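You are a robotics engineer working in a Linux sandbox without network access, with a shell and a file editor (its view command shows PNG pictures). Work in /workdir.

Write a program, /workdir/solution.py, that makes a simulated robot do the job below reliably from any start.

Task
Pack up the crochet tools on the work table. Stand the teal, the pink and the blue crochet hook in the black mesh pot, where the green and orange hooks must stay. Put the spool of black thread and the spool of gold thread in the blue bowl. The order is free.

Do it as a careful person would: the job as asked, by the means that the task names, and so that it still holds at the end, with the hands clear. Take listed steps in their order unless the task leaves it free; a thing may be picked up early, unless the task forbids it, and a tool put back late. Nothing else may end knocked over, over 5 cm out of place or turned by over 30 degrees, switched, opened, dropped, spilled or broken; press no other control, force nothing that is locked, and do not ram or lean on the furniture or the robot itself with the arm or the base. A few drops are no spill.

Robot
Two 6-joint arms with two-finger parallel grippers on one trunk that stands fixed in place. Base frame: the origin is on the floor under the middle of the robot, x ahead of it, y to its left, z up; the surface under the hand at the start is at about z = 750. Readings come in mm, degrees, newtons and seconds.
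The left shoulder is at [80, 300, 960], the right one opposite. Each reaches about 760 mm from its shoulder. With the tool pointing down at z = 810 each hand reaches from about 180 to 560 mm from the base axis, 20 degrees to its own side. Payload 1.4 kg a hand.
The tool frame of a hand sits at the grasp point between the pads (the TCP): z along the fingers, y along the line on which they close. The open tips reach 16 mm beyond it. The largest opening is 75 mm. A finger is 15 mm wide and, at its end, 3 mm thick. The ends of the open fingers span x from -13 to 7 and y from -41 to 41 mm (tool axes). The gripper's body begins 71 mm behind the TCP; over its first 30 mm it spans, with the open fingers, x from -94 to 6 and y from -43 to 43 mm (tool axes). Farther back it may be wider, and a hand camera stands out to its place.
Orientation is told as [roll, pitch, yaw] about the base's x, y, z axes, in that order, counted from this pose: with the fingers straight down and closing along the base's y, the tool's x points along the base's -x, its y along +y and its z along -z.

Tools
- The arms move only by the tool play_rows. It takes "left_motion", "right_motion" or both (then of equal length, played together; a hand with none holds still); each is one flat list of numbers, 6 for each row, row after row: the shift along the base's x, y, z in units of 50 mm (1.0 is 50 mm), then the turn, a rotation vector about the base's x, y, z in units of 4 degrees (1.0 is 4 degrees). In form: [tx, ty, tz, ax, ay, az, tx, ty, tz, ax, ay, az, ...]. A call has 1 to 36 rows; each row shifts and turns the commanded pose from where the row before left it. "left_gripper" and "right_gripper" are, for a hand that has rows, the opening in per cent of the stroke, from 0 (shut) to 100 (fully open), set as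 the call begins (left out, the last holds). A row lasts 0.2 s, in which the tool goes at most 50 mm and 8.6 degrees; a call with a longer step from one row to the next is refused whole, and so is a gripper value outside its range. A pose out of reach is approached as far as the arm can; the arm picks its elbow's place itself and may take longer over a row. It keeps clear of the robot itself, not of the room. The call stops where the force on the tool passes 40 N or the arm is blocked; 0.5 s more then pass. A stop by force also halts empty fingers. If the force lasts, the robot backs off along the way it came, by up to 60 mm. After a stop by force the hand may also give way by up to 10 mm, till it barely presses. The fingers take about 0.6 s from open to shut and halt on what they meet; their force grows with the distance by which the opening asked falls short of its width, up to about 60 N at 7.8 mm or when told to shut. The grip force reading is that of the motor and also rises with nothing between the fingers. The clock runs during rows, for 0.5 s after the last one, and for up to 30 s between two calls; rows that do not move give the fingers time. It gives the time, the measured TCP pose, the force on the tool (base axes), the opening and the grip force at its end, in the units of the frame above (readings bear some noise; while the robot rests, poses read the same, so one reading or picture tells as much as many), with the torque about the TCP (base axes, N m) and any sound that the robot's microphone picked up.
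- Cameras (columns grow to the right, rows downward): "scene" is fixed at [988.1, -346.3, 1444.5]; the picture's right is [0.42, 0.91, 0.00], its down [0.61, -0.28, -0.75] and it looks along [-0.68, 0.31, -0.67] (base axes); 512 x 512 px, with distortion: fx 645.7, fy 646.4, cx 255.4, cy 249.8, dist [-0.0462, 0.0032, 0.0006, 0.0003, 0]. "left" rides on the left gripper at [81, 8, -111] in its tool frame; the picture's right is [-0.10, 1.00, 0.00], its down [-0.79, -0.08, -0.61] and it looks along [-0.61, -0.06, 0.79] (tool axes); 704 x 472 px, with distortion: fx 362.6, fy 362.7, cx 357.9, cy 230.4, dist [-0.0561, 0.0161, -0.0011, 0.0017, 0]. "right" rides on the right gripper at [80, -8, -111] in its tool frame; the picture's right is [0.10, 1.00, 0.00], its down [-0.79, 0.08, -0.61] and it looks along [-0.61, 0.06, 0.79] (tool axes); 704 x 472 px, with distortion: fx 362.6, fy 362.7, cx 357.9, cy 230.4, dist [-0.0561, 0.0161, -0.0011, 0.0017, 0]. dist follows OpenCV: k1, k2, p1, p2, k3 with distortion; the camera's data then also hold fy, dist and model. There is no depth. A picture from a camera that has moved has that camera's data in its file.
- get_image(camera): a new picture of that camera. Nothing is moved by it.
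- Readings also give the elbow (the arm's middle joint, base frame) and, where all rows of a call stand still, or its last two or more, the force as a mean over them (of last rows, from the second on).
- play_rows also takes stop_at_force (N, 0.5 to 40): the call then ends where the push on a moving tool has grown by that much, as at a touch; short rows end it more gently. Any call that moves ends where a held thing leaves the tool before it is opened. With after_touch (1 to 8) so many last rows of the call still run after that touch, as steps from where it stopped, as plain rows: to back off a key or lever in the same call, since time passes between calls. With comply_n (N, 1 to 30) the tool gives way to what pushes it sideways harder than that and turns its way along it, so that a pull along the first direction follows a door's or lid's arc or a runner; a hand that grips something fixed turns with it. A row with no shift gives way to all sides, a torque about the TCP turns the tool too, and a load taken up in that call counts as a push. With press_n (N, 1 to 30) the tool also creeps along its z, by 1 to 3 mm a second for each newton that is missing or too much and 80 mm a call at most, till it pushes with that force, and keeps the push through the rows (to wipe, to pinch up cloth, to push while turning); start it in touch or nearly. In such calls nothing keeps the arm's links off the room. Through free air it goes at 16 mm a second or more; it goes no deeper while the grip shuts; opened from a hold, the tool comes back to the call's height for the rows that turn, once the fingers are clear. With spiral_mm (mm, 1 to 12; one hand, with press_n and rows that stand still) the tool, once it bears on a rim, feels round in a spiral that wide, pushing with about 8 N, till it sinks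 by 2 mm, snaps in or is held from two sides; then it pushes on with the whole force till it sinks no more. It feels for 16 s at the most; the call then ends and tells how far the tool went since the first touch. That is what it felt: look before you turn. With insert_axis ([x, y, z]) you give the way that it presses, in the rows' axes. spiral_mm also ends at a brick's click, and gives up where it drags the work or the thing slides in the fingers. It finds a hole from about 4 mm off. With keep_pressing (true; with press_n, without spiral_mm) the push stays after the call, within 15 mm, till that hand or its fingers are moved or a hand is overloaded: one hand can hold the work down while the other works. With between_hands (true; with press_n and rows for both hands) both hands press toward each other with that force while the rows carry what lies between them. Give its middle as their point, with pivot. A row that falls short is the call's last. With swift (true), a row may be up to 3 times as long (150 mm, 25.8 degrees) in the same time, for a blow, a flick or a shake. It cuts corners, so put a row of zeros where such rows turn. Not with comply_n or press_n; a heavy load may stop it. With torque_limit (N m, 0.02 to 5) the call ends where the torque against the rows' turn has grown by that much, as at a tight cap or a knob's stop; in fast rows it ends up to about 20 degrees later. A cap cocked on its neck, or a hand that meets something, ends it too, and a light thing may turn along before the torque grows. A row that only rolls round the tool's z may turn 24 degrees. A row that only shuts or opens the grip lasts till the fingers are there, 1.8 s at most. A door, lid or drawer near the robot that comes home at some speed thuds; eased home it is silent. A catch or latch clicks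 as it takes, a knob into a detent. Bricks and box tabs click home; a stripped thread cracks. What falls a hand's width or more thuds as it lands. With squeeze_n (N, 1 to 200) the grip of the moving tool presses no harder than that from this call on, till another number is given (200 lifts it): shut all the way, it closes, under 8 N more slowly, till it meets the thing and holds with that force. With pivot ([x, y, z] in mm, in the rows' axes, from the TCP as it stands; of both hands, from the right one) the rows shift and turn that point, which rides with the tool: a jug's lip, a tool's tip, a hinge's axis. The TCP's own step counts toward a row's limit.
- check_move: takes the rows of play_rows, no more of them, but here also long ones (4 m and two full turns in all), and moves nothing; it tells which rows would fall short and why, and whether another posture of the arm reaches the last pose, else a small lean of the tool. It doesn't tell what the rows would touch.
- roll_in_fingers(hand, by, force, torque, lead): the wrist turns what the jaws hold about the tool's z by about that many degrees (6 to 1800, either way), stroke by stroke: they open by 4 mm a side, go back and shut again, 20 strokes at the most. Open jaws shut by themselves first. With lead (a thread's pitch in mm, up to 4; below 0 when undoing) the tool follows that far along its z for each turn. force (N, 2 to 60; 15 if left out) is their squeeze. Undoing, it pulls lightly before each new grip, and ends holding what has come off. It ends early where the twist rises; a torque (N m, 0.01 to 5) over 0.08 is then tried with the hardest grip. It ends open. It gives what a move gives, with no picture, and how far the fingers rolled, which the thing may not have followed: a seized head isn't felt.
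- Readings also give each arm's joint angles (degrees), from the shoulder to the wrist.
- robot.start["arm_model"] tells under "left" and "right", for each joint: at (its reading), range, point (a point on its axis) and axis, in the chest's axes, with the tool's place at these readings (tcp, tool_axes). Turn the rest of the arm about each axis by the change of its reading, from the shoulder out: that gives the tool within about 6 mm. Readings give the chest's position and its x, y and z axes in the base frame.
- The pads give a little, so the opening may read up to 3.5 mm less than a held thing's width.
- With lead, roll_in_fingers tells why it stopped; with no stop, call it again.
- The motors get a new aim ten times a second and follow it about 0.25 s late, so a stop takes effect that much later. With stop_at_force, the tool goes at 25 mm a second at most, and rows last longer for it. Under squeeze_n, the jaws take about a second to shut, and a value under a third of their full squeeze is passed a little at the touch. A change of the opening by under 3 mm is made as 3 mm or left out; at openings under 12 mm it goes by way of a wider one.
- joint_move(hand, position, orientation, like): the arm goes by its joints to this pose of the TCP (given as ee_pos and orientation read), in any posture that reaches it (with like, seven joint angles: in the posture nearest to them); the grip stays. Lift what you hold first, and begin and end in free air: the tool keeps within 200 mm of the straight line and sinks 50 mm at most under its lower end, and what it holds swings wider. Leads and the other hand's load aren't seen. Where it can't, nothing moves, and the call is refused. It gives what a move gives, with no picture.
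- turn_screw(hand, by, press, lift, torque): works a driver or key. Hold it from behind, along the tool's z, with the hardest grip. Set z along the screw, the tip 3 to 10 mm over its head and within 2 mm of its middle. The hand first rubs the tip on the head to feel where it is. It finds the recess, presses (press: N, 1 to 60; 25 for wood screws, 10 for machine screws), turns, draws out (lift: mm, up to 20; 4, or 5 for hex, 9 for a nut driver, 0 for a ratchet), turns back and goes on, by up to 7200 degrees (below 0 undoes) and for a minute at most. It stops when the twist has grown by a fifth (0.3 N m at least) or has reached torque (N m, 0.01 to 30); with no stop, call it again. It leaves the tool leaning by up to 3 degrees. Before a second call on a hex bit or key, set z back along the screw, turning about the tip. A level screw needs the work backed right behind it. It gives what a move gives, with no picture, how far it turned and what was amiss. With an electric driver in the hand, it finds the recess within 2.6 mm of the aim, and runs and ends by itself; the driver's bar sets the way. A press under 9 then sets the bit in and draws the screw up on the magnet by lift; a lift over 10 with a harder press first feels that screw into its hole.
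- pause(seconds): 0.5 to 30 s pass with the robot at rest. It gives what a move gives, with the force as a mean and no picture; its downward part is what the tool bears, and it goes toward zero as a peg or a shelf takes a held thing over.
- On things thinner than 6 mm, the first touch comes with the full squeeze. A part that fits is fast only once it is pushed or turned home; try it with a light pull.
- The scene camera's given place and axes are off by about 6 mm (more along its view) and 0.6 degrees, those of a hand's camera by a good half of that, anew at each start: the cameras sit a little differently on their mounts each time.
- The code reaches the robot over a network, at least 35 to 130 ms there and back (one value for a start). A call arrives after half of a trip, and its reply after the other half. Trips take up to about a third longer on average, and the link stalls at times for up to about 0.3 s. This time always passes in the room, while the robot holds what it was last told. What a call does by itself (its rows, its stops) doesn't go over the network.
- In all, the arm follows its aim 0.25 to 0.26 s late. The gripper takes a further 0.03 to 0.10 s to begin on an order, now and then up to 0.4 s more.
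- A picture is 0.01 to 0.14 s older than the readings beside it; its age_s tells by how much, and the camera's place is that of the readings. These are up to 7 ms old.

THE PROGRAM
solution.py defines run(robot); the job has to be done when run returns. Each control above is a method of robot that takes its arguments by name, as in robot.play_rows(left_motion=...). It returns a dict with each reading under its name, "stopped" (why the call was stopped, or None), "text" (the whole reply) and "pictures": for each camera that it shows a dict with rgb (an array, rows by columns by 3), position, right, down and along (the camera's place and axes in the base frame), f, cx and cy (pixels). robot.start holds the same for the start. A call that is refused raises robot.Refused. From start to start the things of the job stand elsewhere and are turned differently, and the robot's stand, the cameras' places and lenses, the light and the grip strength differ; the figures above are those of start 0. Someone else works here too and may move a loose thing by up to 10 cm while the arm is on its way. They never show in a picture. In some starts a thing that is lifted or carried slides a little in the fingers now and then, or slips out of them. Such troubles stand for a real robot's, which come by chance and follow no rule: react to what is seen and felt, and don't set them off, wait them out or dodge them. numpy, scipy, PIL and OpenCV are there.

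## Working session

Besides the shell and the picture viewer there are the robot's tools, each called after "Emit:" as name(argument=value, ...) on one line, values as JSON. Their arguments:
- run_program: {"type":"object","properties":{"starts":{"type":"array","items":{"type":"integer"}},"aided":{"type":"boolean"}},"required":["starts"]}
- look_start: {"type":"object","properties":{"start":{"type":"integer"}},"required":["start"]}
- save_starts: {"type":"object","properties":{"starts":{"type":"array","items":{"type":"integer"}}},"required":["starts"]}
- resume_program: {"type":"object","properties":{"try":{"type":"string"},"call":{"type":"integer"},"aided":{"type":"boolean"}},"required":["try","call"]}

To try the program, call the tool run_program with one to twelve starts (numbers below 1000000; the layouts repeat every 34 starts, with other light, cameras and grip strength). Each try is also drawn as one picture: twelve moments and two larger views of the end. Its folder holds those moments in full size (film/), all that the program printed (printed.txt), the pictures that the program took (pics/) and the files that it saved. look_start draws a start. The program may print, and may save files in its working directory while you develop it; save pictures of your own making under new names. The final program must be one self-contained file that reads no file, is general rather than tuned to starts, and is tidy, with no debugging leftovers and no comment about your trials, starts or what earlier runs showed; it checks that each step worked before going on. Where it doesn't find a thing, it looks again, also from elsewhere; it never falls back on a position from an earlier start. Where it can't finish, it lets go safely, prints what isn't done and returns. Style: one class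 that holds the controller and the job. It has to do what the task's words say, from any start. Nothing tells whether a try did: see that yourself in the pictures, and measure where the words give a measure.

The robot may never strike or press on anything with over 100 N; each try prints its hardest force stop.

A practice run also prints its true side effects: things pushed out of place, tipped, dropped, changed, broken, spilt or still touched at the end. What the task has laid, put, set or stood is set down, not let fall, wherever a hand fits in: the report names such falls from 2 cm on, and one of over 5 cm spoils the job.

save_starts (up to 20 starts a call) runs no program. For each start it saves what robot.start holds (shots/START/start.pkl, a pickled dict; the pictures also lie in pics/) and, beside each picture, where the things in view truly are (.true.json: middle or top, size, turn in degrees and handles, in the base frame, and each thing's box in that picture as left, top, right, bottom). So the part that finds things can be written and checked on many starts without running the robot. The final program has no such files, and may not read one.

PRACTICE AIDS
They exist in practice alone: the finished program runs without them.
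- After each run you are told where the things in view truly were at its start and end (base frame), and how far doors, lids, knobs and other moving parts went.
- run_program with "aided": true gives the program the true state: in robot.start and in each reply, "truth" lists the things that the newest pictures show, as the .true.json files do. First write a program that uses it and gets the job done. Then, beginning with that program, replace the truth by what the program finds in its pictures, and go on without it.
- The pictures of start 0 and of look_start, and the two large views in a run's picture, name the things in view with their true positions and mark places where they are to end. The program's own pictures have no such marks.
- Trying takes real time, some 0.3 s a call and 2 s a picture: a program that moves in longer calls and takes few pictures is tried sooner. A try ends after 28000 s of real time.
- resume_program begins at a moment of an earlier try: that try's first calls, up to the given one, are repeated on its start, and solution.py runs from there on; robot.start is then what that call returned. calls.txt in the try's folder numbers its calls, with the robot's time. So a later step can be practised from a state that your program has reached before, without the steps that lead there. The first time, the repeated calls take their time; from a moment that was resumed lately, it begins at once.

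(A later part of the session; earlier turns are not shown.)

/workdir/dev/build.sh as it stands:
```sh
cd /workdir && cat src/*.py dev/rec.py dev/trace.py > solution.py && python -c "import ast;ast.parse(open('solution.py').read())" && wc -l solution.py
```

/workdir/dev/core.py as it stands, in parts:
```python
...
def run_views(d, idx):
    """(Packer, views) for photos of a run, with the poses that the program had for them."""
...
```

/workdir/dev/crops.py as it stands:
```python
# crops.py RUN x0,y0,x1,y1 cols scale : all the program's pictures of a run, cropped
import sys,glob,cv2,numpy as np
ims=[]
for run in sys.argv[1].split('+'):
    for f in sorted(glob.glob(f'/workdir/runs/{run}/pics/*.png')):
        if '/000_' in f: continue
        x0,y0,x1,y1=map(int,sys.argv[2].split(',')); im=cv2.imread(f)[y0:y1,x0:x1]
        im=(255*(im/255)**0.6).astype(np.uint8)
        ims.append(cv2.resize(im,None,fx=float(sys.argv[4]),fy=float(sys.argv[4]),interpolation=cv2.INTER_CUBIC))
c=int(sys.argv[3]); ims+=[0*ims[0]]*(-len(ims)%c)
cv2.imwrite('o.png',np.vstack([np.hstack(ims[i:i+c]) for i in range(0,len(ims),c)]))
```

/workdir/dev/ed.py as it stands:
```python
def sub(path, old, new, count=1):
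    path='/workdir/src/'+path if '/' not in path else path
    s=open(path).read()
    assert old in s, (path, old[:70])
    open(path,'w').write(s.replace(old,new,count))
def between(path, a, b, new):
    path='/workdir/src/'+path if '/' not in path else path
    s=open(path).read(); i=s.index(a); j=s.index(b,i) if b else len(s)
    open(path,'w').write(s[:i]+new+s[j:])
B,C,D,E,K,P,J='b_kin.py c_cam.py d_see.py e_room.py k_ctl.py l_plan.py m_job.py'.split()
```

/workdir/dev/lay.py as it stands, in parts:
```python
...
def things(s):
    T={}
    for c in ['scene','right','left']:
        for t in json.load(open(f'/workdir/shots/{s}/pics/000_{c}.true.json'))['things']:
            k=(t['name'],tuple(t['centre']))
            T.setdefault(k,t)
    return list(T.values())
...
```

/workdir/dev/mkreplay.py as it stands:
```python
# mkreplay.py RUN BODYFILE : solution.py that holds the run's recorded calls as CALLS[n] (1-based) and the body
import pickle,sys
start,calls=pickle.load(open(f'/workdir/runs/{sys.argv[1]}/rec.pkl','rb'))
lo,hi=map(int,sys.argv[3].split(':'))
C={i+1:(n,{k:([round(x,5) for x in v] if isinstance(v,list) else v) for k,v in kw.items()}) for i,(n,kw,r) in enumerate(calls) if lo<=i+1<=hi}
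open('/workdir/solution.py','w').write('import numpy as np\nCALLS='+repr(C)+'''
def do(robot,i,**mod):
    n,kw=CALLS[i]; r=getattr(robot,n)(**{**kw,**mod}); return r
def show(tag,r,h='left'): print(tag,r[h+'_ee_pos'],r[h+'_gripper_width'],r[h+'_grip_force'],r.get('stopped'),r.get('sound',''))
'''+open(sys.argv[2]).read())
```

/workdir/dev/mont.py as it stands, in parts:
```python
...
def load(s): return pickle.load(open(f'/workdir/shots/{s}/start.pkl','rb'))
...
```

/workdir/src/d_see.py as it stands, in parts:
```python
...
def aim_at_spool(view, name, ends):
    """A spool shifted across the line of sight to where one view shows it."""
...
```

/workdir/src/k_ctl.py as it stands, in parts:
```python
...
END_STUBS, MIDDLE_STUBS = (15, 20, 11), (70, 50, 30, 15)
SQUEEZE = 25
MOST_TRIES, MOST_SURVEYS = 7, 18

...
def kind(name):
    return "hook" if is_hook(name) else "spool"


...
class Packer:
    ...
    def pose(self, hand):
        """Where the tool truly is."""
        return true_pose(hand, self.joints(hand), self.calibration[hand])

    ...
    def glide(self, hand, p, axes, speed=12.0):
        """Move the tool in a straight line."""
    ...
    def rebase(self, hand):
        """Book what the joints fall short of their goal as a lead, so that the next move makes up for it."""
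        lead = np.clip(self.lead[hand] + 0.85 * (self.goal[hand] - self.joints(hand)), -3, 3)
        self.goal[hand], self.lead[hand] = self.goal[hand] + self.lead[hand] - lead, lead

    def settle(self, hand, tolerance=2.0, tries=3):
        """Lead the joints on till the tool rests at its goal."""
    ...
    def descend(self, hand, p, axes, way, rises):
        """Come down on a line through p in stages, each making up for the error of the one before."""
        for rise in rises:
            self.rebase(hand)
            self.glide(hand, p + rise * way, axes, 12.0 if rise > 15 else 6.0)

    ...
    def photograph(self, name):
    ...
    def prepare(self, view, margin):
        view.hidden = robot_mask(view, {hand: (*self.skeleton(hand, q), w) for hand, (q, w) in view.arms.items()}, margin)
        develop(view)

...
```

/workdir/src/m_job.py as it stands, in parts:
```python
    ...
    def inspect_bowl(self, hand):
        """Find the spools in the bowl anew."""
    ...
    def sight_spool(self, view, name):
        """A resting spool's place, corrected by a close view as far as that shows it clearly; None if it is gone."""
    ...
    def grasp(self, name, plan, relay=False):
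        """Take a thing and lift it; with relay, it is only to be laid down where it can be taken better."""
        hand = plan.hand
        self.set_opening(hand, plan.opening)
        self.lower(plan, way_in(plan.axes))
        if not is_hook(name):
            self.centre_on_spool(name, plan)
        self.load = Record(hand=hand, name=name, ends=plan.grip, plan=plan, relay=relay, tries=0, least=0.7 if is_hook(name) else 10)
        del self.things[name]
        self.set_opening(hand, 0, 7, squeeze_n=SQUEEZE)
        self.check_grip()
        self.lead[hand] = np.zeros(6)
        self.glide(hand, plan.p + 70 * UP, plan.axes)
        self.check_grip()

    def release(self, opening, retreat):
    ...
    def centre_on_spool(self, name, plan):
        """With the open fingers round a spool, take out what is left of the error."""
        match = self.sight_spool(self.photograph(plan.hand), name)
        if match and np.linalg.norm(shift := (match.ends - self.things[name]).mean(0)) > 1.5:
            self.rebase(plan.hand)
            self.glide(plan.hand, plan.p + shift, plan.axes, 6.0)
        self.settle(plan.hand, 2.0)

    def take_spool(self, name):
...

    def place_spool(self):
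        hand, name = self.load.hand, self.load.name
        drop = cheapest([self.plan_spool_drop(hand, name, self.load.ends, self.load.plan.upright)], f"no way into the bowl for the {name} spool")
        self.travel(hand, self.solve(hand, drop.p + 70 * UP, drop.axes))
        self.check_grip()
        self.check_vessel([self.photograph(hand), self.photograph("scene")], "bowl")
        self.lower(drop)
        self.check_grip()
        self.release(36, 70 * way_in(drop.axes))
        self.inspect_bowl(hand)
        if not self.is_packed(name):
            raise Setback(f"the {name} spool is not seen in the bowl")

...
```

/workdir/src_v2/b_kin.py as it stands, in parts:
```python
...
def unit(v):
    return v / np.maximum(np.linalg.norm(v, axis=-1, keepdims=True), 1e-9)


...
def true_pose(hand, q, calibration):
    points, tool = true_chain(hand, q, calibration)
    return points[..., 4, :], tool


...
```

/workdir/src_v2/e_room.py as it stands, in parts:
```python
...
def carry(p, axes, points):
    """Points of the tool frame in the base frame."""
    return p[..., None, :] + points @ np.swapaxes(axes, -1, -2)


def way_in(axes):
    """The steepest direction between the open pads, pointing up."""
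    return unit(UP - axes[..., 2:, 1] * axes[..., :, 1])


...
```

View /workdir/dev/o.png

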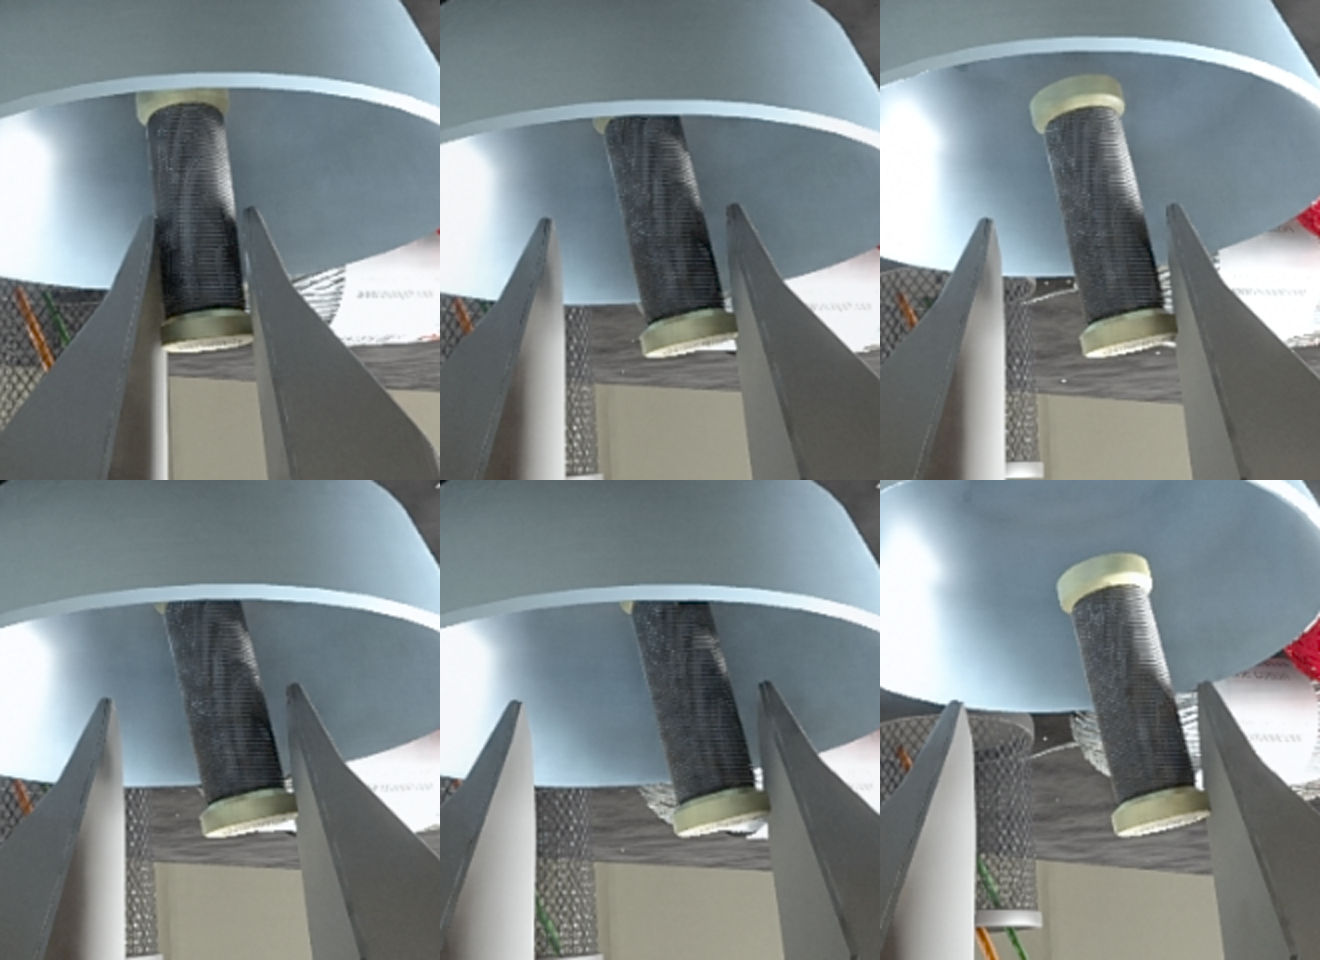

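```bash
cd /workdir/dev && cat > x1.py <<'E'
def run(robot):
    show('open',do(robot,58)); robot.get_image(camera='left')
    for k in range(3):
        show('down',robot.play_rows(left_motion=[0,0,-0.04,0,0,0]*2+[0]*6)); robot.get_image(camera='left')
    show('up',robot.play_rows(left_motion=[0,0,0.15,0,0,0]*4)); robot.get_image(camera='left')
    show('up',robot.play_rows(left_motion=[0,0,0.15,0,0,0]*5)); robot.get_image(camera='left')
E
python mkreplay.py 025_start9 x1.py 45:64
```

```text
(no output)
```

Emit:
resume_program(try="025_start9", call=57)

```text
start 9: the program ran to its end; ended at 137 s after 12 calls; force stops 0; side effects: spool black is still touched; picture: runs/027_start9/film.png
truly, at the start (base frame, mm): crochet hook middle [510.0, 104.0, 752.0], turned 85.0 degrees; hook pot middle [620.0, -220.0, 799.0], turned 0.0 degrees; crochet hook middle [424.0, -145.0, 752.0], turned -95.0 degrees; crochet hook middle [455.0, 130.0, 753.0], turned 96.0 degrees; thread spool middle [654.0, 85.0, 778.0], turned -114.0 degrees; sorting bowl middle [512.0, -50.0, 773.0], turned 91.0 degrees; thread spool middle [698.0, 138.0, 778.0], turned -70.0 degrees; crochet hook middle [611.0, -210.0, 817.0], turned 95.0 degrees; crochet hook middle [627.0, -209.0, 817.0], turned 96.0 degrees; fringed eye patch middle [696.0, 279.0, 752.0], its own corners [[581.0, 226.0, 752.0], [778.0, 174.0, 752.0], [815.0, 316.0, 752.0], [623.0, 391.0, 752.0]], 100% lying open; yarn end middle [692.0, -212.0, 751.0]; wool needle middle [565.0, 40.0, 751.0], turned 158.0 degrees; banded yarn skein middle [662.0, -95.0, 774.0]; part-used yarn skein middle [736.0, -128.0, 769.0]; yarn skein middle [653.0, 9.0, 770.0]; yarn tangle middle [760.0, -62.0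, 762.0]
truly, at the end (base frame, mm): crochet hook middle [510.0, 104.0, 752.0], turned 85.0 degrees; hook pot middle [620.0, -220.0, 799.0], turned 0.0 degrees; crochet hook middle [424.0, -145.0, 752.0], turned -95.0 degrees; crochet hook middle [455.0, 130.0, 753.0], turned 96.0 degrees; thread spool middle [524.0, -49.0, 824.0], turned -126.0 degrees; sorting bowl middle [512.0, -50.0, 773.0], turned 91.0 degrees; thread spool middle [698.0, 138.0, 778.0], turned -70.0 degrees; wool needle middle [565.0, 40.0, 751.0], turned 158.0 degrees; yarn skein middle [653.0, 9.0, 770.0]; banded yarn skein middle [662.0, -95.0, 774.0]; crochet hook middle [611.0, -210.0, 817.0], turned 95.0 degrees; crochet hook middle [627.0, -209.0, 817.0], turned 96.0 degrees; part-used yarn skein middle [736.0, -128.0, 769.0]; yarn end middle [692.0, -212.0, 751.0]; yarn tangle middle [760.0, -62.0, 762.0]; sewing needle middle [797.0, -65.0, 842.0], turned -140.0 degrees
open [510.6, -59.6, 814.7] 36.1 0.0 None 
down [510.2, -58.7, 811.1] 36.1 0.0 None 
down [512.6, -59.9, 810.8] 36.1 0.1 None 
down [513.8, -61.7, 810.7] 36.1 0.0 None 
up [507.0, -55.7, 812.9] 36.1 0.1 None 
up [507.8, -56.8, 852.9] 36.1 0.0 None
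```

```bash
cd /workdir/dev && cat > x1.py <<'E'
def run(robot):
    show('shut',do(robot,50,squeeze_n=12)); robot.get_image(camera='left')
    for i in (51,52,55,56,57): r=do(robot,i)
    show('there',r); robot.get_image(camera='left')
    show('open',do(robot,58)); robot.get_image(camera='left')
    show('up',do(robot,59)); robot.get_image(camera='left')
E
python mkreplay.py 025_start9 x1.py 45:64
```

```text
(no output)
```

Emit:
resume_program(try="025_start9", call=49)

```text
start 9: the program ran to its end; ended at 134 s after 12 calls; force stops 0; side effects: none; picture: runs/028_start9/film.png
truly, at the start (base frame, mm): crochet hook middle [510.0, 104.0, 752.0], turned 85.0 degrees; hook pot middle [620.0, -220.0, 799.0], turned 0.0 degrees; crochet hook middle [424.0, -145.0, 752.0], turned -95.0 degrees; crochet hook middle [455.0, 130.0, 753.0], turned 96.0 degrees; thread spool middle [654.0, 85.0, 778.0], turned -114.0 degrees; sorting bowl middle [512.0, -50.0, 773.0], turned 91.0 degrees; thread spool middle [698.0, 138.0, 778.0], turned -70.0 degrees; crochet hook middle [611.0, -210.0, 817.0], turned 95.0 degrees; crochet hook middle [627.0, -209.0, 817.0], turned 96.0 degrees; fringed eye patch middle [696.0, 279.0, 752.0], its own corners [[581.0, 226.0, 752.0], [778.0, 174.0, 752.0], [815.0, 316.0, 752.0], [623.0, 391.0, 752.0]], 100% lying open; yarn end middle [692.0, -212.0, 751.0]; wool needle middle [565.0, 40.0, 751.0], turned 158.0 degrees; banded yarn skein middle [662.0, -95.0, 774.0]; part-used yarn skein middle [736.0, -128.0, 769.0]; yarn skein middle [653.0, 9.0, 770.0]; yarn tangle middle [760.0, -62.0, 762.0]
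truly, at the end (base frame, mm): crochet hook middle [510.0, 104.0, 752.0], turned 85.0 degrees; hook pot middle [620.0, -220.0, 799.0], turned 0.0 degrees; crochet hook middle [424.0, -145.0, 752.0], turned -95.0 degrees; crochet hook middle [455.0, 130.0, 753.0], turned 96.0 degrees; thread spool middle [525.0, -60.0, 782.0], turned -129.0 degrees; sorting bowl middle [512.0, -50.0, 773.0], turned 91.0 degrees; thread spool middle [698.0, 138.0, 778.0], turned -70.0 degrees; wool needle middle [565.0, 40.0, 751.0], turned 158.0 degrees; yarn skein middle [653.0, 9.0, 770.0]; banded yarn skein middle [662.0, -95.0, 774.0]; crochet hook middle [611.0, -210.0, 817.0], turned 95.0 degrees; crochet hook middle [627.0, -209.0, 817.0], turned 96.0 degrees; part-used yarn skein middle [736.0, -128.0, 769.0]; yarn tangle middle [760.0, -62.0, 762.0]; yarn end middle [692.0, -212.0, 751.0]; sewing needle middle [797.0, -65.0, 842.0], turned -140.0 degrees
shut [645.1, 88.7, 807.9] 18.6 11.3 None 
there [512.3, -60.6, 818.2] 18.6 10.8 None 
open [512.7, -60.2, 817.5] 35.3 0.0 None 
up [512.6, -58.2, 880.2] 35.3 0.0 None
```

```bash
cd /workdir/dev && python crops.py 027_start9+028_start9 260,40,480,330 5 1.4
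```

```text
(no output)
```

View /workdir/dev/o.png

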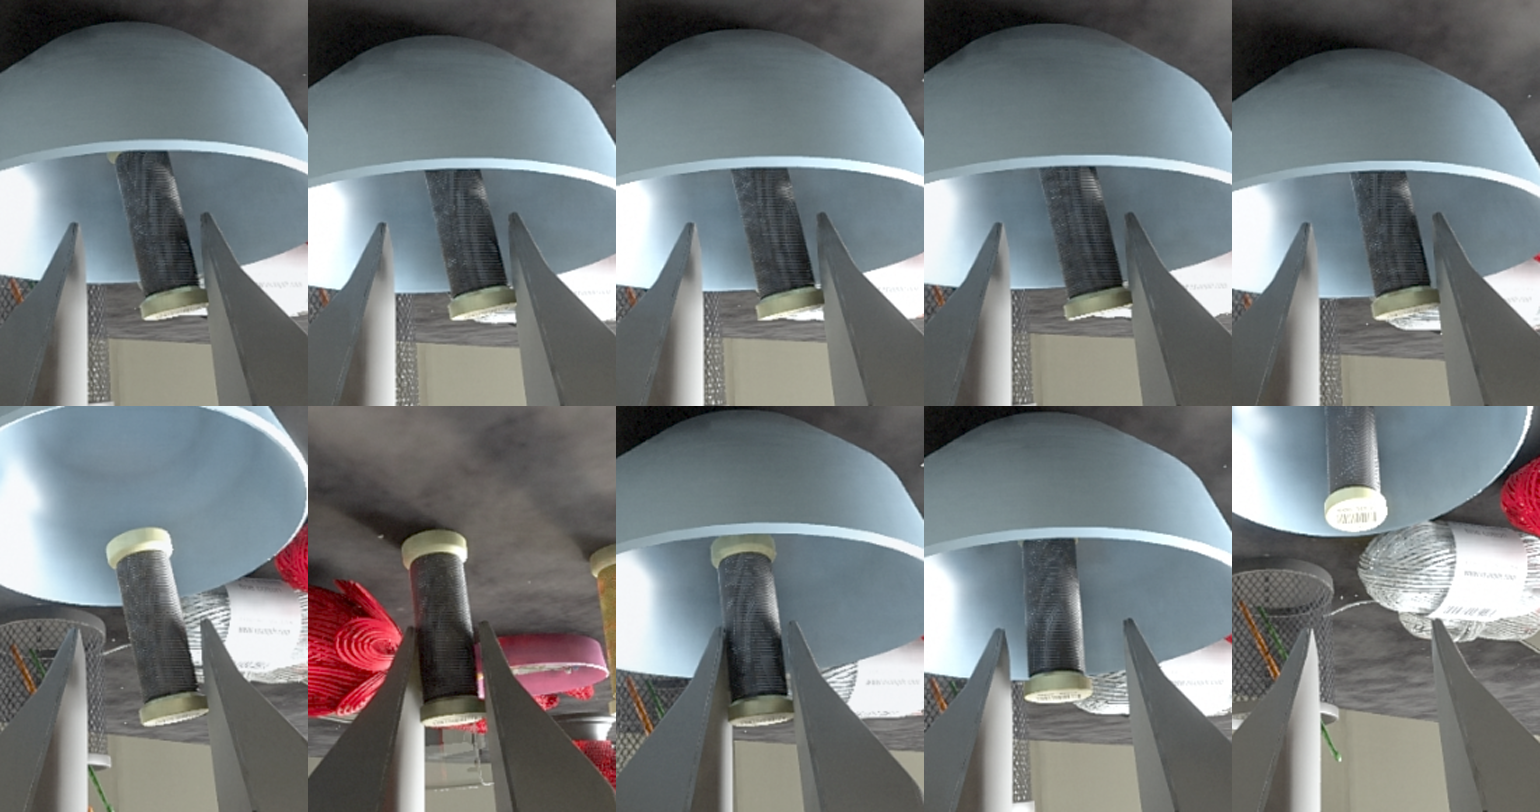

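```bash
cd /workdir/dev && cat > x1.py <<'E'
def run(robot):
    show('open',do(robot,58))
    h=np.radians(-37); f=np.array([np.cos(h),np.sin(h),0])
    show('down',robot.play_rows(left_motion=[0,0,-0.04,0,0,0]*2+[0]*6)); robot.get_image(camera='left')
    for k in range(3):
        show('back',robot.play_rows(left_motion=[*(-0.05*f),0,0,0]*3+[0]*6)); robot.get_image(camera='left')
    show('up',robot.play_rows(left_motion=[0,0,0.15,0,0,0]*7)); robot.get_image(camera='left')
E
python mkreplay.py 025_start9 x1.py 45:64
```

```text
(no output)
```

Emit:
resume_program(try="025_start9", call=57)

```text
start 9: the program ran to its end; ended at 138 s after 11 calls; force stops 0; side effects: none; picture: runs/029_start9/film.png
truly, at the start (base frame, mm): crochet hook middle [510.0, 104.0, 752.0], turned 85.0 degrees; hook pot middle [620.0, -220.0, 799.0], turned 0.0 degrees; crochet hook middle [424.0, -145.0, 752.0], turned -95.0 degrees; crochet hook middle [455.0, 130.0, 753.0], turned 96.0 degrees; thread spool middle [654.0, 85.0, 778.0], turned -114.0 degrees; sorting bowl middle [512.0, -50.0, 773.0], turned 91.0 degrees; thread spool middle [698.0, 138.0, 778.0], turned -70.0 degrees; crochet hook middle [611.0, -210.0, 817.0], turned 95.0 degrees; crochet hook middle [627.0, -209.0, 817.0], turned 96.0 degrees; fringed eye patch middle [696.0, 279.0, 752.0], its own corners [[581.0, 226.0, 752.0], [778.0, 174.0, 752.0], [815.0, 316.0, 752.0], [623.0, 391.0, 752.0]], 100% lying open; yarn end middle [692.0, -212.0, 751.0]; wool needle middle [565.0, 40.0, 751.0], turned 158.0 degrees; banded yarn skein middle [662.0, -95.0, 774.0]; part-used yarn skein middle [736.0, -128.0, 769.0]; yarn skein middle [653.0, 9.0, 770.0]; yarn tangle middle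 [760.0, -62.0, 762.0]
truly, at the end (base frame, mm): crochet hook middle [510.0, 104.0, 752.0], turned 85.0 degrees; hook pot middle [620.0, -220.0, 799.0], turned 0.0 degrees; crochet hook middle [424.0, -145.0, 752.0], turned -95.0 degrees; crochet hook middle [455.0, 130.0, 753.0], turned 96.0 degrees; thread spool middle [523.0, -55.0, 782.0], turned -125.0 degrees; sorting bowl middle [512.0, -50.0, 773.0], turned 91.0 degrees; thread spool middle [698.0, 138.0, 778.0], turned -70.0 degrees; wool needle middle [565.0, 40.0, 751.0], turned 158.0 degrees; yarn skein middle [653.0, 9.0, 770.0]; banded yarn skein middle [662.0, -95.0, 774.0]; crochet hook middle [611.0, -210.0, 817.0], turned 95.0 degrees; crochet hook middle [627.0, -209.0, 817.0], turned 96.0 degrees; part-used yarn skein middle [736.0, -128.0, 769.0]; yarn tangle middle [760.0, -62.0, 762.0]; yarn end middle [692.0, -212.0, 751.0]; sewing needle middle [797.0, -65.0, 842.0], turned -140.0 degrees
open [510.6, -59.6, 814.7] 36.1 0.0 None 
down [510.3, -58.9, 811.0] 36.1 0.1 None 
back [511.8, -59.0, 811.3] 36.1 0.3 None 
back [505.9, -55.0, 811.6] 36.1 0.0 None 
back [493.8, -45.6, 799.4] 36.1 0.1 None 
up [490.4, -42.7, 846.4] 36.1 0.0 None
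```

```bash
cd /workdir/dev && cat > x1.py <<'E'
def run(robot):
    show('open',do(robot,58))
    h=np.radians(-37); a=np.array([-np.sin(h),np.cos(h),0])
    show('up',robot.play_rows(left_motion=[0,0,0.1,0,0,0]*4+[0]*6)); robot.get_image(camera='left')
    for k in range(3):
        show('pitch',robot.play_rows(left_motion=[0,0,0,*(1.0*a)]*3+[0]*18)); robot.get_image(camera='left')
    show('up',robot.play_rows(left_motion=[0,0,0.15,0,0,0]*5)); robot.get_image(camera='left')
E
python mkreplay.py 025_start9 x1.py 45:64
```

```text
(no output)
```

Emit:
resume_program(try="025_start9", call=57)

```text
start 9: the program ran to its end; ended at 137 s after 11 calls; force stops 0; side effects: bead bowl was pushed out of place; bead bowl is still touched; picture: runs/030_start9/film.png
truly, at the start (base frame, mm): crochet hook middle [510.0, 104.0, 752.0], turned 85.0 degrees; hook pot middle [620.0, -220.0, 799.0], turned 0.0 degrees; crochet hook middle [424.0, -145.0, 752.0], turned -95.0 degrees; crochet hook middle [455.0, 130.0, 753.0], turned 96.0 degrees; thread spool middle [654.0, 85.0, 778.0], turned -114.0 degrees; sorting bowl middle [512.0, -50.0, 773.0], turned 91.0 degrees; thread spool middle [698.0, 138.0, 778.0], turned -70.0 degrees; crochet hook middle [611.0, -210.0, 817.0], turned 95.0 degrees; crochet hook middle [627.0, -209.0, 817.0], turned 96.0 degrees; fringed eye patch middle [696.0, 279.0, 752.0], its own corners [[581.0, 226.0, 752.0], [778.0, 174.0, 752.0], [815.0, 316.0, 752.0], [623.0, 391.0, 752.0]], 100% lying open; yarn end middle [692.0, -212.0, 751.0]; wool needle middle [565.0, 40.0, 751.0], turned 158.0 degrees; banded yarn skein middle [662.0, -95.0, 774.0]; part-used yarn skein middle [736.0, -128.0, 769.0];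 yarn skein middle [653.0, 9.0, 770.0]; yarn tangle middle [760.0, -62.0, 762.0]
truly, at the end (base frame, mm): crochet hook middle [510.0, 104.0, 752.0], turned 85.0 degrees; hook pot middle [620.0, -220.0, 799.0], turned 0.0 degrees; crochet hook middle [424.0, -145.0, 752.0], turned -95.0 degrees; crochet hook middle [455.0, 130.0, 753.0], turned 96.0 degrees; thread spool middle [496.0, -27.0, 775.0], turned -123.0 degrees; sorting bowl middle [492.0, -30.0, 784.0], turned 93.0 degrees; thread spool middle [698.0, 138.0, 778.0], turned -70.0 degrees; wool needle middle [565.0, 40.0, 751.0], turned 158.0 degrees; yarn skein middle [653.0, 9.0, 770.0]; banded yarn skein middle [662.0, -95.0, 774.0]; crochet hook middle [611.0, -210.0, 817.0], turned 95.0 degrees; crochet hook middle [627.0, -209.0, 817.0], turned 96.0 degrees; part-used yarn skein middle [736.0, -128.0, 769.0]; yarn tangle middle [760.0, -62.0, 762.0]; yarn end middle [692.0, -212.0, 751.0]; stem glass middle [816.0, -47.0, 795.0], turned 0.0 degrees
open [510.6, -59.6, 814.7] 36.1 0.0 None 
up [506.7, -56.9, 816.7] 36.1 0.1 None 
pitch [510.4, -58.6, 832.4] 36.1 0.1 None 
pitch [515.1, -62.5, 844.1] 36.1 0.0 None 
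pitch [518.0, -65.2, 847.7] 36.1 0.1 None 
up [498.8, -50.1, 825.1] 36.1 0.0 None
```

```bash
cd /workdir/dev && python crops.py 029_start9+030_start9 260,40,480,330 5 1.3
```

```text
(no output)
```

View /workdir/dev/o.png

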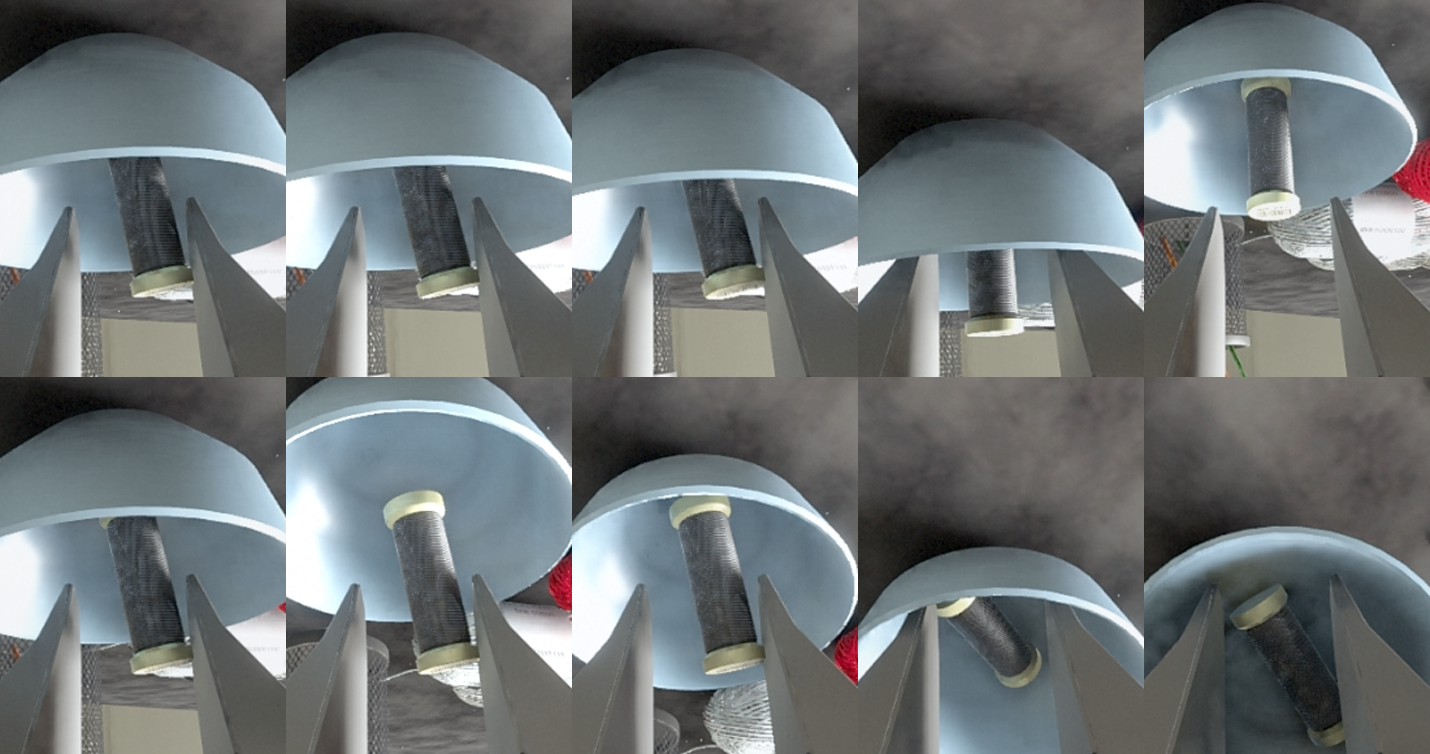

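```bash
cd /workdir/dev && cat > t30.py <<'E'
from core import *
m,(v,)=run_views('025_start9',[17]); grip=np.array([[24.,0.,42.9],[-12.,0.,0.]])
p,axes=true_pose('left',v.q,m.calibration['left'])
for run in ('026','027','028','029'):
    for f in sorted(glob.glob(f'/workdir/runs/{run}_start9/pics/*left.png')):
        if '/000' in f: continue
        w=Record(**v.__dict__); w.rgb=cv2.imread(f)[...,::-1].copy(); w.arms=dict(v.arms,left=(v.q,36.)); m.prepare(w,4)
        e=carry(p,axes,grip); r=aim_at_spool(w,'black',e); print(run,f[-12:],'%.2f'%r.score,(r.ends-e)[0]@axes,(r.ends-e)[0,2].round(1))
E
python t30.py
```

```text
026 074_left.png 0.80 [-4.3 -0.2 -2.6] 4.7
026 076_left.png 0.48 [-5.3  6.2 -2.8] 5.5
026 079_left.png 0.60 [-5.7  4.3 -3.2] 6.0
026 081_left.png 0.49 [-5.3  6.6 -2.8] 5.5
026 083_left.png 0.35 [-5.1  7.3 -2.6] 5.2
026 085_left.png 0.66 [-4.9  6.9 -2.6] 5.1
027 076_left.png 0.48 [-5.3  6.4 -2.8] 5.5
027 078_left.png 0.50 [-6.1  6.9 -3.2] 6.3
027 080_left.png 0.49 [-5.7  6.9 -3. ] 5.9
027 083_left.png 0.48 [-5.2  6.2 -2.7] 5.4
027 085_left.png 0.47 [-6.9  7.2 -3.7] 7.3
027 087_left.png 0.82 [-5.2  5.4 -2.8] 5.4
028 066_left.png 0.67 [-5.1 -0.7 -3.1] 5.6
028 073_left.png 0.63 [-5.8 -4.2 -3.7] 6.5
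028 075_left.png 0.42 [ 1.3 -3.6  0.6] -1.2
028 078_left.png 0.20 [-5.8 -0.  -3.4] 6.3
029 077_left.png 0.51 [-6.1  7.  -3.2] 6.3
029 079_left.png 0.46 [-5.5  6.3 -2.9] 5.7
029 082_left.png 0.50 [-6.   7.  -3.2] 6.2
029 084_left.png 0.14 [0.1 0.9 0.1] -0.1
029 086_left.png 0.19 [5.8 4.3 3.7] -6.5
```

```bash
cd /workdir/dev && cat > p4.py <<'E'
from ed import *
sub(K,'SQUEEZE = 25\n','SQUEEZE = {"hook": 25, "spool": 12}\n')
sub(J,'squeeze_n=SQUEEZE)','squeeze_n=SQUEEZE[kind(name)])')
sub(J,'''        """With the open fingers round a spool, take out what is left of the error."""
        match = self.sight_spool(self.photograph(plan.hand), name)
        if match and np.linalg.norm(shift := (match.ends - self.things[name]).mean(0)) > 1.5:
            self.rebase(plan.hand)
            self.glide(plan.hand, plan.p + shift, plan.axes, 6.0)
        self.settle(plan.hand, 2.0)
''','''        """With the open fingers round a spool, take out what is left of the error, and book the rest in the grip."""
        match = self.sight_spool(self.photograph(plan.hand), name)
        p = plan.p + ((match.ends - self.things[name]).mean(0) if match else 0)
        if np.linalg.norm(p - plan.p) > 1.5:
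            self.rebase(plan.hand)
            self.glide(plan.hand, p, plan.axes, 6.0)
        self.settle(plan.hand, 2.0)
        plan.grip = plan.grip + (p - self.pose(plan.hand)[0]) @ plan.axes * [1, 0, 1]
''')
sub(J,'''        self.release(36, 70 * way_in(drop.axes))
        self.inspect_bowl(hand)
''','''        self.leave_spool(drop)
        self.inspect_bowl(hand)
''')
sub(J,'''    def place_spool(self):''','''    def leave_spool(self, drop):
        """Let go of a spool; if its flange has caught on a finger, stand it on the floor and draw the hand off it."""
        hand, name, grip, way = drop.hand, self.load.name, self.load.ends, way_in(drop.axes)
        back = -unit(drop.axes[:, 2] * [1, 1, 0])
        self.release(36, 38 * way)
        for stroke in (18, 24, 28):
            if aim_at_spool(self.photograph(hand), name, carry(*self.pose(hand), grip)).score < 0.35:
                break
            self.descend(hand, drop.p, drop.axes, way, (12, -4))
            self.glide(hand, drop.p - 4 * way + stroke * back, drop.axes, 4.0)
            self.glide(hand, drop.p + 38 * way + stroke / 2 * back, drop.axes, 8.0)
        self.glide(hand, drop.p + 70 * way, drop.axes)

    def place_spool(self):''')
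E
python p4.py; cd ..; sh dev/build.sh; cat dev/e7.py dev/exp2.sh
```

```text
1863 solution.py
Packer.pending = lambda self: [n for n in ('black',) if not self.is_packed(n) and self.tries[n] < 2]
Packer.inspect_pot = lambda self: None
MOST_SURVEYS = 2
cd /workdir; cat src/*.py dev/rec.py dev/$1 dev/trace.py > solution.py
```

```bash
cd /workdir/dev && python - <<'E'
from ed import *
sub(J,'back = -unit(drop.axes[:, 2] * [1, 1, 0])','back = unit(np.cross(UP, drop.axes[:, 1]))')
E
cd ..; sh dev/build.sh
```

```text
1863 solution.py
```

Emit:
run_program(starts=[15,16,20,25,7,8])

```text
start 15: the program ran to its end; ended at 496 s after 213 calls; force stops 0; side effects: none; picture: runs/031_start15/film.png
truly, at the start (base frame, mm): crochet hook middle [545.0, 95.0, 752.0], turned 96.0 degrees; hook pot middle [620.0, -270.0, 799.0], turned 0.0 degrees; crochet hook middle [458.0, 40.0, 752.0], turned 91.0 degrees; crochet hook middle [480.0, 45.0, 753.0], turned 90.0 degrees; thread spool middle [716.0, -76.0, 778.0], turned -4.0 degrees; sorting bowl middle [525.0, -119.0, 773.0], turned -162.0 degrees; thread spool middle [695.0, 51.0, 778.0], turned -164.0 degrees; crochet hook middle [611.0, -260.0, 817.0], turned 95.0 degrees; crochet hook middle [627.0, -259.0, 817.0], turned 96.0 degrees; yarn end middle [692.0, -262.0, 751.0]; banded yarn skein middle [662.0, -145.0, 774.0]; fringed eye patch middle [696.0, 229.0, 752.0], its own corners [[581.0, 176.0, 752.0], [778.0, 124.0, 752.0], [815.0, 266.0, 752.0], [623.0, 341.0, 752.0]], 100% lying open; wool needle middle [565.0, -10.0, 751.0], turned 158.0 degrees; part-used yarn skein middle [736.0, -178.0, 769.0]; yarn skein middle [653.0, -41.0, 770.0]; yarn tangle middle [760.0, -112.0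, 762.0]
truly, at the end (base frame, mm): crochet hook middle [624.0, -283.0, 816.0], turned 63.0 degrees; hook pot middle [620.0, -270.0, 799.0], turned 0.0 degrees; crochet hook middle [610.0, -279.0, 819.0], turned 97.0 degrees; crochet hook middle [604.0, -286.0, 822.0], turned 99.0 degrees; thread spool middle [534.0, -113.0, 782.0], turned -15.0 degrees; sorting bowl middle [525.0, -119.0, 773.0], turned -162.0 degrees; thread spool middle [514.0, -109.0, 782.0], turned -177.0 degrees; crochet hook middle [614.0, -260.0, 817.0], turned 93.0 degrees; crochet hook middle [623.0, -259.0, 816.0], turned 98.0 degrees; yarn end middle [692.0, -262.0, 751.0]; banded yarn skein middle [662.0, -145.0, 774.0]; fringed eye patch middle [696.0, 229.0, 752.0], its own corners [[581.0, 176.0, 752.0], [778.0, 124.0, 752.0], [815.0, 266.0, 752.0], [623.0, 341.0, 752.0]], 100% lying open
All is packed.

start 16: the program ran to its end; ended at 757 s after 316 calls; force stops 0; side effects: none; picture: runs/031_start16/film.png
truly, at the start (base frame, mm): crochet hook middle [470.0, 74.0, 752.0], turned 90.0 degrees; hook pot middle [570.0, -270.0, 799.0], turned 0.0 degrees; crochet hook middle [378.0, 19.0, 752.0], turned 88.0 degrees; crochet hook middle [461.0, 64.0, 753.0], turned 89.0 degrees; thread spool middle [602.0, 38.0, 778.0], turned -169.0 degrees; sorting bowl middle [468.0, -151.0, 773.0], turned -80.0 degrees; thread spool middle [483.0, 177.0, 778.0], turned 3.0 degrees; crochet hook middle [561.0, -260.0, 817.0], turned 95.0 degrees; crochet hook middle [577.0, -259.0, 817.0], turned 96.0 degrees; yarn end middle [642.0, -262.0, 751.0]; banded yarn skein middle [612.0, -145.0, 774.0]; fringed eye patch middle [646.0, 229.0, 752.0], its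 own corners [[531.0, 176.0, 752.0], [728.0, 124.0, 752.0], [765.0, 266.0, 752.0], [573.0, 341.0, 752.0]], 100% lying open; part-used yarn skein middle [686.0, -178.0, 769.0]; wool needle middle [515.0, -10.0, 751.0], turned 158.0 degrees; yarn skein middle [603.0, -41.0, 770.0]; yarn tangle middle [710.0, -112.0, 762.0]
truly, at the end (base frame, mm): crochet hook middle [554.0, -261.0, 818.0], turned -89.0 degrees; hook pot middle [570.0, -270.0, 799.0], turned 0.0 degrees; crochet hook middle [555.0, -254.0, 820.0], turned -109.0 degrees; crochet hook middle [583.0, -250.0, 824.0], turned -73.0 degrees; thread spool middle [470.0, -164.0, 782.0], turned -171.0 degrees; sorting bowl middle [468.0, -151.0, 773.0], turned -80.0 degrees; thread spool middle [457.0, -135.0, 782.0], turned -42.0 degrees; crochet hook middle [567.0, -259.0, 816.0], turned 89.0 degrees; crochet hook middle [576.0, -259.0, 816.0], turned 95.0 degrees; yarn end middle [642.0, -262.0, 751.0]; banded yarn skein middle [612.0, -145.0, 774.0]; fringed eye patch middle [646.0, 229.0, 752.0], its own corners [[531.0, 176.0, 752.0], [728.0, 124.0, 752.0], [765.0, 266.0, 752.0], [573.0, 341.0, 752.0]], 100% lying open; wool needle middle [515.0, -10.0, 751.0], turned 158.0 degrees; part-used yarn skein middle [686.0, -178.0, 769.0]
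Looking again, because the right arm's move was cut short (stopped in row 8 (right hand): the held thing left the tool; the commanded pose is now the measured one).
Looking again, because the right arm's move was cut short (stopped in row 8 (right hand): the held thing left the tool; the commanded pose is now the measured one).
All is packed.

start 20: the program ran to its end; ended at 745 s after 325 calls; force stops 0; side effects: none; picture: runs/031_start20/film.png
truly, at the start (base frame, mm): crochet hook middle [570.0, 174.0, 752.0], turned 90.0 degrees; hook pot middle [670.0, -170.0, 799.0], turned 0.0 degrees; crochet hook middle [474.0, -8.0, 752.0], turned -87.0 degrees; crochet hook middle [542.0, 204.0, 753.0], turned 100.0 degrees; thread spool middle [724.0, 180.0, 778.0], turned 124.0 degrees; sorting bowl middle [578.0, 9.0, 773.0], turned 92.0 degrees; thread spool middle [749.0, 131.0, 778.0], turned -14.0 degrees; crochet hook middle [661.0, -160.0, 817.0], turned 95.0 degrees; crochet hook middle [677.0, -159.0, 817.0], turned 96.0 degrees; wool needle middle [615.0, 90.0, 751.0], turned 158.0 degrees; fringed eye patch middle [746.0, 329.0, 752.0], its own corners [[631.0, 276.0, 752.0], [828.0, 224.0, 752.0], [865.0, 366.0, 752.0], [673.0, 441.0, 752.0]], 100% lying open; yarn end middle [742.0, -162.0, 751.0]; yarn skein middle [703.0, 59.0, 770.0]; banded yarn skein middle [712.0, -45.0, 774.0]
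truly, at the end (base frame, mm): crochet hook middle [675.0, -181.0, 815.0], turned 75.0 degrees; hook pot middle [670.0, -170.0, 799.0], turned 0.0 degrees; crochet hook middle [681.0, -153.0, 820.0], turned 118.0 degrees; crochet hook middle [658.0, -181.0, 820.0], turned 100.0 degrees; thread spool middle [592.0, 2.0, 782.0], turned 105.0 degrees; sorting bowl middle [578.0, 9.0, 773.0], turned 92.0 degrees; thread spool middle [787.0, 132.0, 760.0], turned -101.0 degrees; crochet hook middle [662.0, -160.0, 817.0], turned 97.0 degrees; crochet hook middle [670.0, -160.0, 816.0], turned 102.0 degrees
Looking again, because the left arm's move was cut short (stopped in row 1 (left hand): the held thing left the tool; the commanded pose is now the measured one).
Looking again, because not yet in its place: the gold spool.
Looking again, because not yet in its place: the gold spool.
Not done, or not seen in its place: the gold spool.

start 25: the program ran to its end; ended at 620 s after 268 calls; force stops 0; side effects: none; picture: runs/031_start25/film.png
truly, at the start (base frame, mm): crochet hook middle [520.0, 124.0, 752.0], turned 90.0 degrees; hook pot middle [620.0, -220.0, 799.0], turned 0.0 degrees; crochet hook middle [440.0, 75.0, 752.0], turned 90.0 degrees; crochet hook middle [405.0, 72.0, 753.0], turned 89.0 degrees; thread spool middle [740.0, -27.0, 778.0], turned -137.0 degrees; sorting bowl middle [527.0, -62.0, 773.0], turned 7.0 degrees; thread spool middle [684.0, 130.0, 778.0], turned 98.0 degrees; crochet hook middle [611.0, -210.0, 817.0], turned 95.0 degrees; crochet hook middle [627.0, -209.0, 817.0], turned 96.0 degrees; fringed eye patch middle [696.0, 279.0, 752.0], its own corners [[581.0, 226.0, 752.0], [778.0, 174.0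, 752.0], [815.0, 316.0, 752.0], [623.0, 391.0, 752.0]], 100% lying open; yarn end middle [692.0, -212.0, 751.0]; wool needle middle [565.0, 40.0, 751.0], turned 158.0 degrees; banded yarn skein middle [662.0, -95.0, 774.0]; part-used yarn skein middle [736.0, -128.0, 769.0]; yarn skein middle [653.0, 9.0, 770.0]; yarn tangle middle [760.0, -62.0, 762.0]
truly, at the end (base frame, mm): crochet hook middle [627.0, -231.0, 816.0], turned 78.0 degrees; hook pot middle [620.0, -220.0, 799.0], turned 0.0 degrees; crochet hook middle [612.0, -234.0, 819.0], turned 122.0 degrees; crochet hook middle [630.0, -203.0, 820.0], turned -62.0 degrees; thread spool middle [538.0, -58.0, 782.0], turned -127.0 degrees; sorting bowl middle [526.0, -62.0, 773.0], turned 6.0 degrees; thread spool middle [509.0, -62.0, 782.0], turned 110.0 degrees; crochet hook middle [611.0, -211.0, 817.0], turned 98.0 degrees; crochet hook middle [619.0, -210.0, 816.0], turned 103.0 degrees; fringed eye patch middle [696.0, 279.0, 752.0], its own corners [[581.0, 226.0, 752.0], [778.0, 174.0, 752.0], [815.0, 316.0, 752.0], [623.0, 391.0, 752.0]], 100% lying open; yarn end middle [692.0, -212.0, 751.0]
Looking again, because the right arm's move was cut short (stopped in row 6 (right hand): the held thing left the tool; the commanded pose is now the measured one).
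All is packed.

start 7: the program ran to its end; ended at 755 s after 318 calls; force stops 0; side effects: none; picture: runs/031_start7/film.png
truly, at the start (base frame, mm): crochet hook middle [570.0, 74.0, 752.0], turned 90.0 degrees; hook pot middle [670.0, -270.0, 799.0], turned 0.0 degrees; crochet hook middle [477.0, -165.0, 752.0], turned -100.0 degrees; crochet hook middle [522.0, 128.0, 753.0], turned 95.0 degrees; thread spool middle [762.0, -30.0, 778.0], turned 138.0 degrees; sorting bowl middle [563.0, -109.0, 773.0], turned -1.0 degrees; thread spool middle [678.0, 24.0, 778.0], turned 88.0 degrees; crochet hook middle [661.0, -260.0, 817.0], turned 95.0 degrees; crochet hook middle [677.0, -259.0, 817.0], turned 96.0 degrees; banded yarn skein middle [712.0, -145.0, 774.0]; yarn end middle [742.0, -262.0, 751.0]; fringed eye patch middle [746.0, 229.0, 752.0], its own corners [[631.0, 176.0, 752.0], [828.0, 124.0, 752.0], [865.0, 266.0, 752.0], [673.0, 341.0, 752.0]], 100% lying open; wool needle middle [615.0, -10.0, 751.0], turned 158.0 degrees; yarn skein middle [703.0, -41.0, 770.0]; part-used yarn skein middle [786.0, -178.0, 769.0]
truly, at the end (base frame, mm): crochet hook middle [679.0, -285.0, 817.0], turned -114.0 degrees; hook pot middle [670.0, -270.0, 799.0], turned 0.0 degrees; crochet hook middle [673.0, -281.0, 817.0], turned -39.0 degrees; crochet hook middle [656.0, -280.0, 818.0], turned 87.0 degrees; thread spool middle [564.0, -90.0, 782.0], turned 142.0 degrees; sorting bowl middle [563.0, -108.0, 773.0], turned -1.0 degrees; thread spool middle [556.0, -119.0, 782.0], turned 136.0 degrees; crochet hook middle [667.0, -261.0, 816.0], turned 97.0 degrees; crochet hook middle [674.0, -259.0, 816.0], turned 98.0 degrees
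Looking again, because the right arm's move was cut short (stopped in row 9 (right hand): the held thing left the tool; the commanded pose is now the measured one).
Looking again, because the blue hook is not between the fingers.
All is packed.

start 8: the program ran to its end; ended at 537 s after 220 calls; force stops 0; side effects: none; picture: runs/031_start8/film.png
truly, at the start (base frame, mm): crochet hook middle [548.0, 158.0, 752.0], turned 94.0 degrees; hook pot middle [620.0, -220.0, 799.0], turned 0.0 degrees; crochet hook middle [473.0, 63.0, 752.0], turned 99.0 degrees; crochet hook middle [521.0, 164.0, 753.0], turned 78.0 degrees; thread spool middle [753.0, -25.0, 778.0], turned -86.0 degrees; sorting bowl middle [525.0, -97.0, 773.0], turned -97.0 degrees; thread spool middle [633.0, 113.0, 778.0], turned -14.0 degrees; crochet hook middle [611.0, -210.0, 817.0], turned 95.0 degrees; crochet hook middle [627.0, -209.0, 817.0], turned 96.0 degrees; fringed eye patch middle [696.0, 279.0, 752.0], its own corners [[581.0, 226.0, 752.0], [778.0, 174.0, 752.0], [815.0, 316.0, 752.0], [623.0, 391.0, 752.0]], 100% lying open; yarn end middle [692.0, -212.0, 751.0]; wool needle middle [565.0, 40.0, 751.0], turned 158.0 degrees; banded yarn skein middle [662.0, -95.0, 774.0]; part-used yarn skein middle [736.0, -128.0, 769.0]; yarn skein middle [653.0, 9.0, 770.0]; yarn tangle middle [760.0, -62.0, 762.0]
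truly, at the end (base frame, mm): crochet hook middle [632.0, -204.0, 818.0], turned 115.0 degrees; hook pot middle [620.0, -220.0, 799.0], turned 0.0 degrees; crochet hook middle [602.0, -206.0, 821.0], turned -101.0 degrees; crochet hook middle [635.0, -193.0, 828.0], turned -49.0 degrees; thread spool middle [542.0, -90.0, 782.0], turned -71.0 degrees; sorting bowl middle [525.0, -97.0, 773.0], turned -97.0 degrees; thread spool middle [511.0, -100.0, 782.0], turned -7.0 degrees; crochet hook middle [613.0, -210.0, 817.0], turned 93.0 degrees; crochet hook middle [623.0, -209.0, 816.0], turned 100.0 degrees; fringed eye patch middle [696.0, 279.0, 752.0], its own corners [[581.0, 226.0, 752.0], [778.0, 174.0, 752.0], [815.0, 316.0, 752.0], [623.0, 391.0, 752.0]], 100% lying open; wool needle middle [565.0, 40.0, 751.0], turned 158.0 degrees; yarn end middle [692.0, -212.0, 751.0]
All is packed.
```

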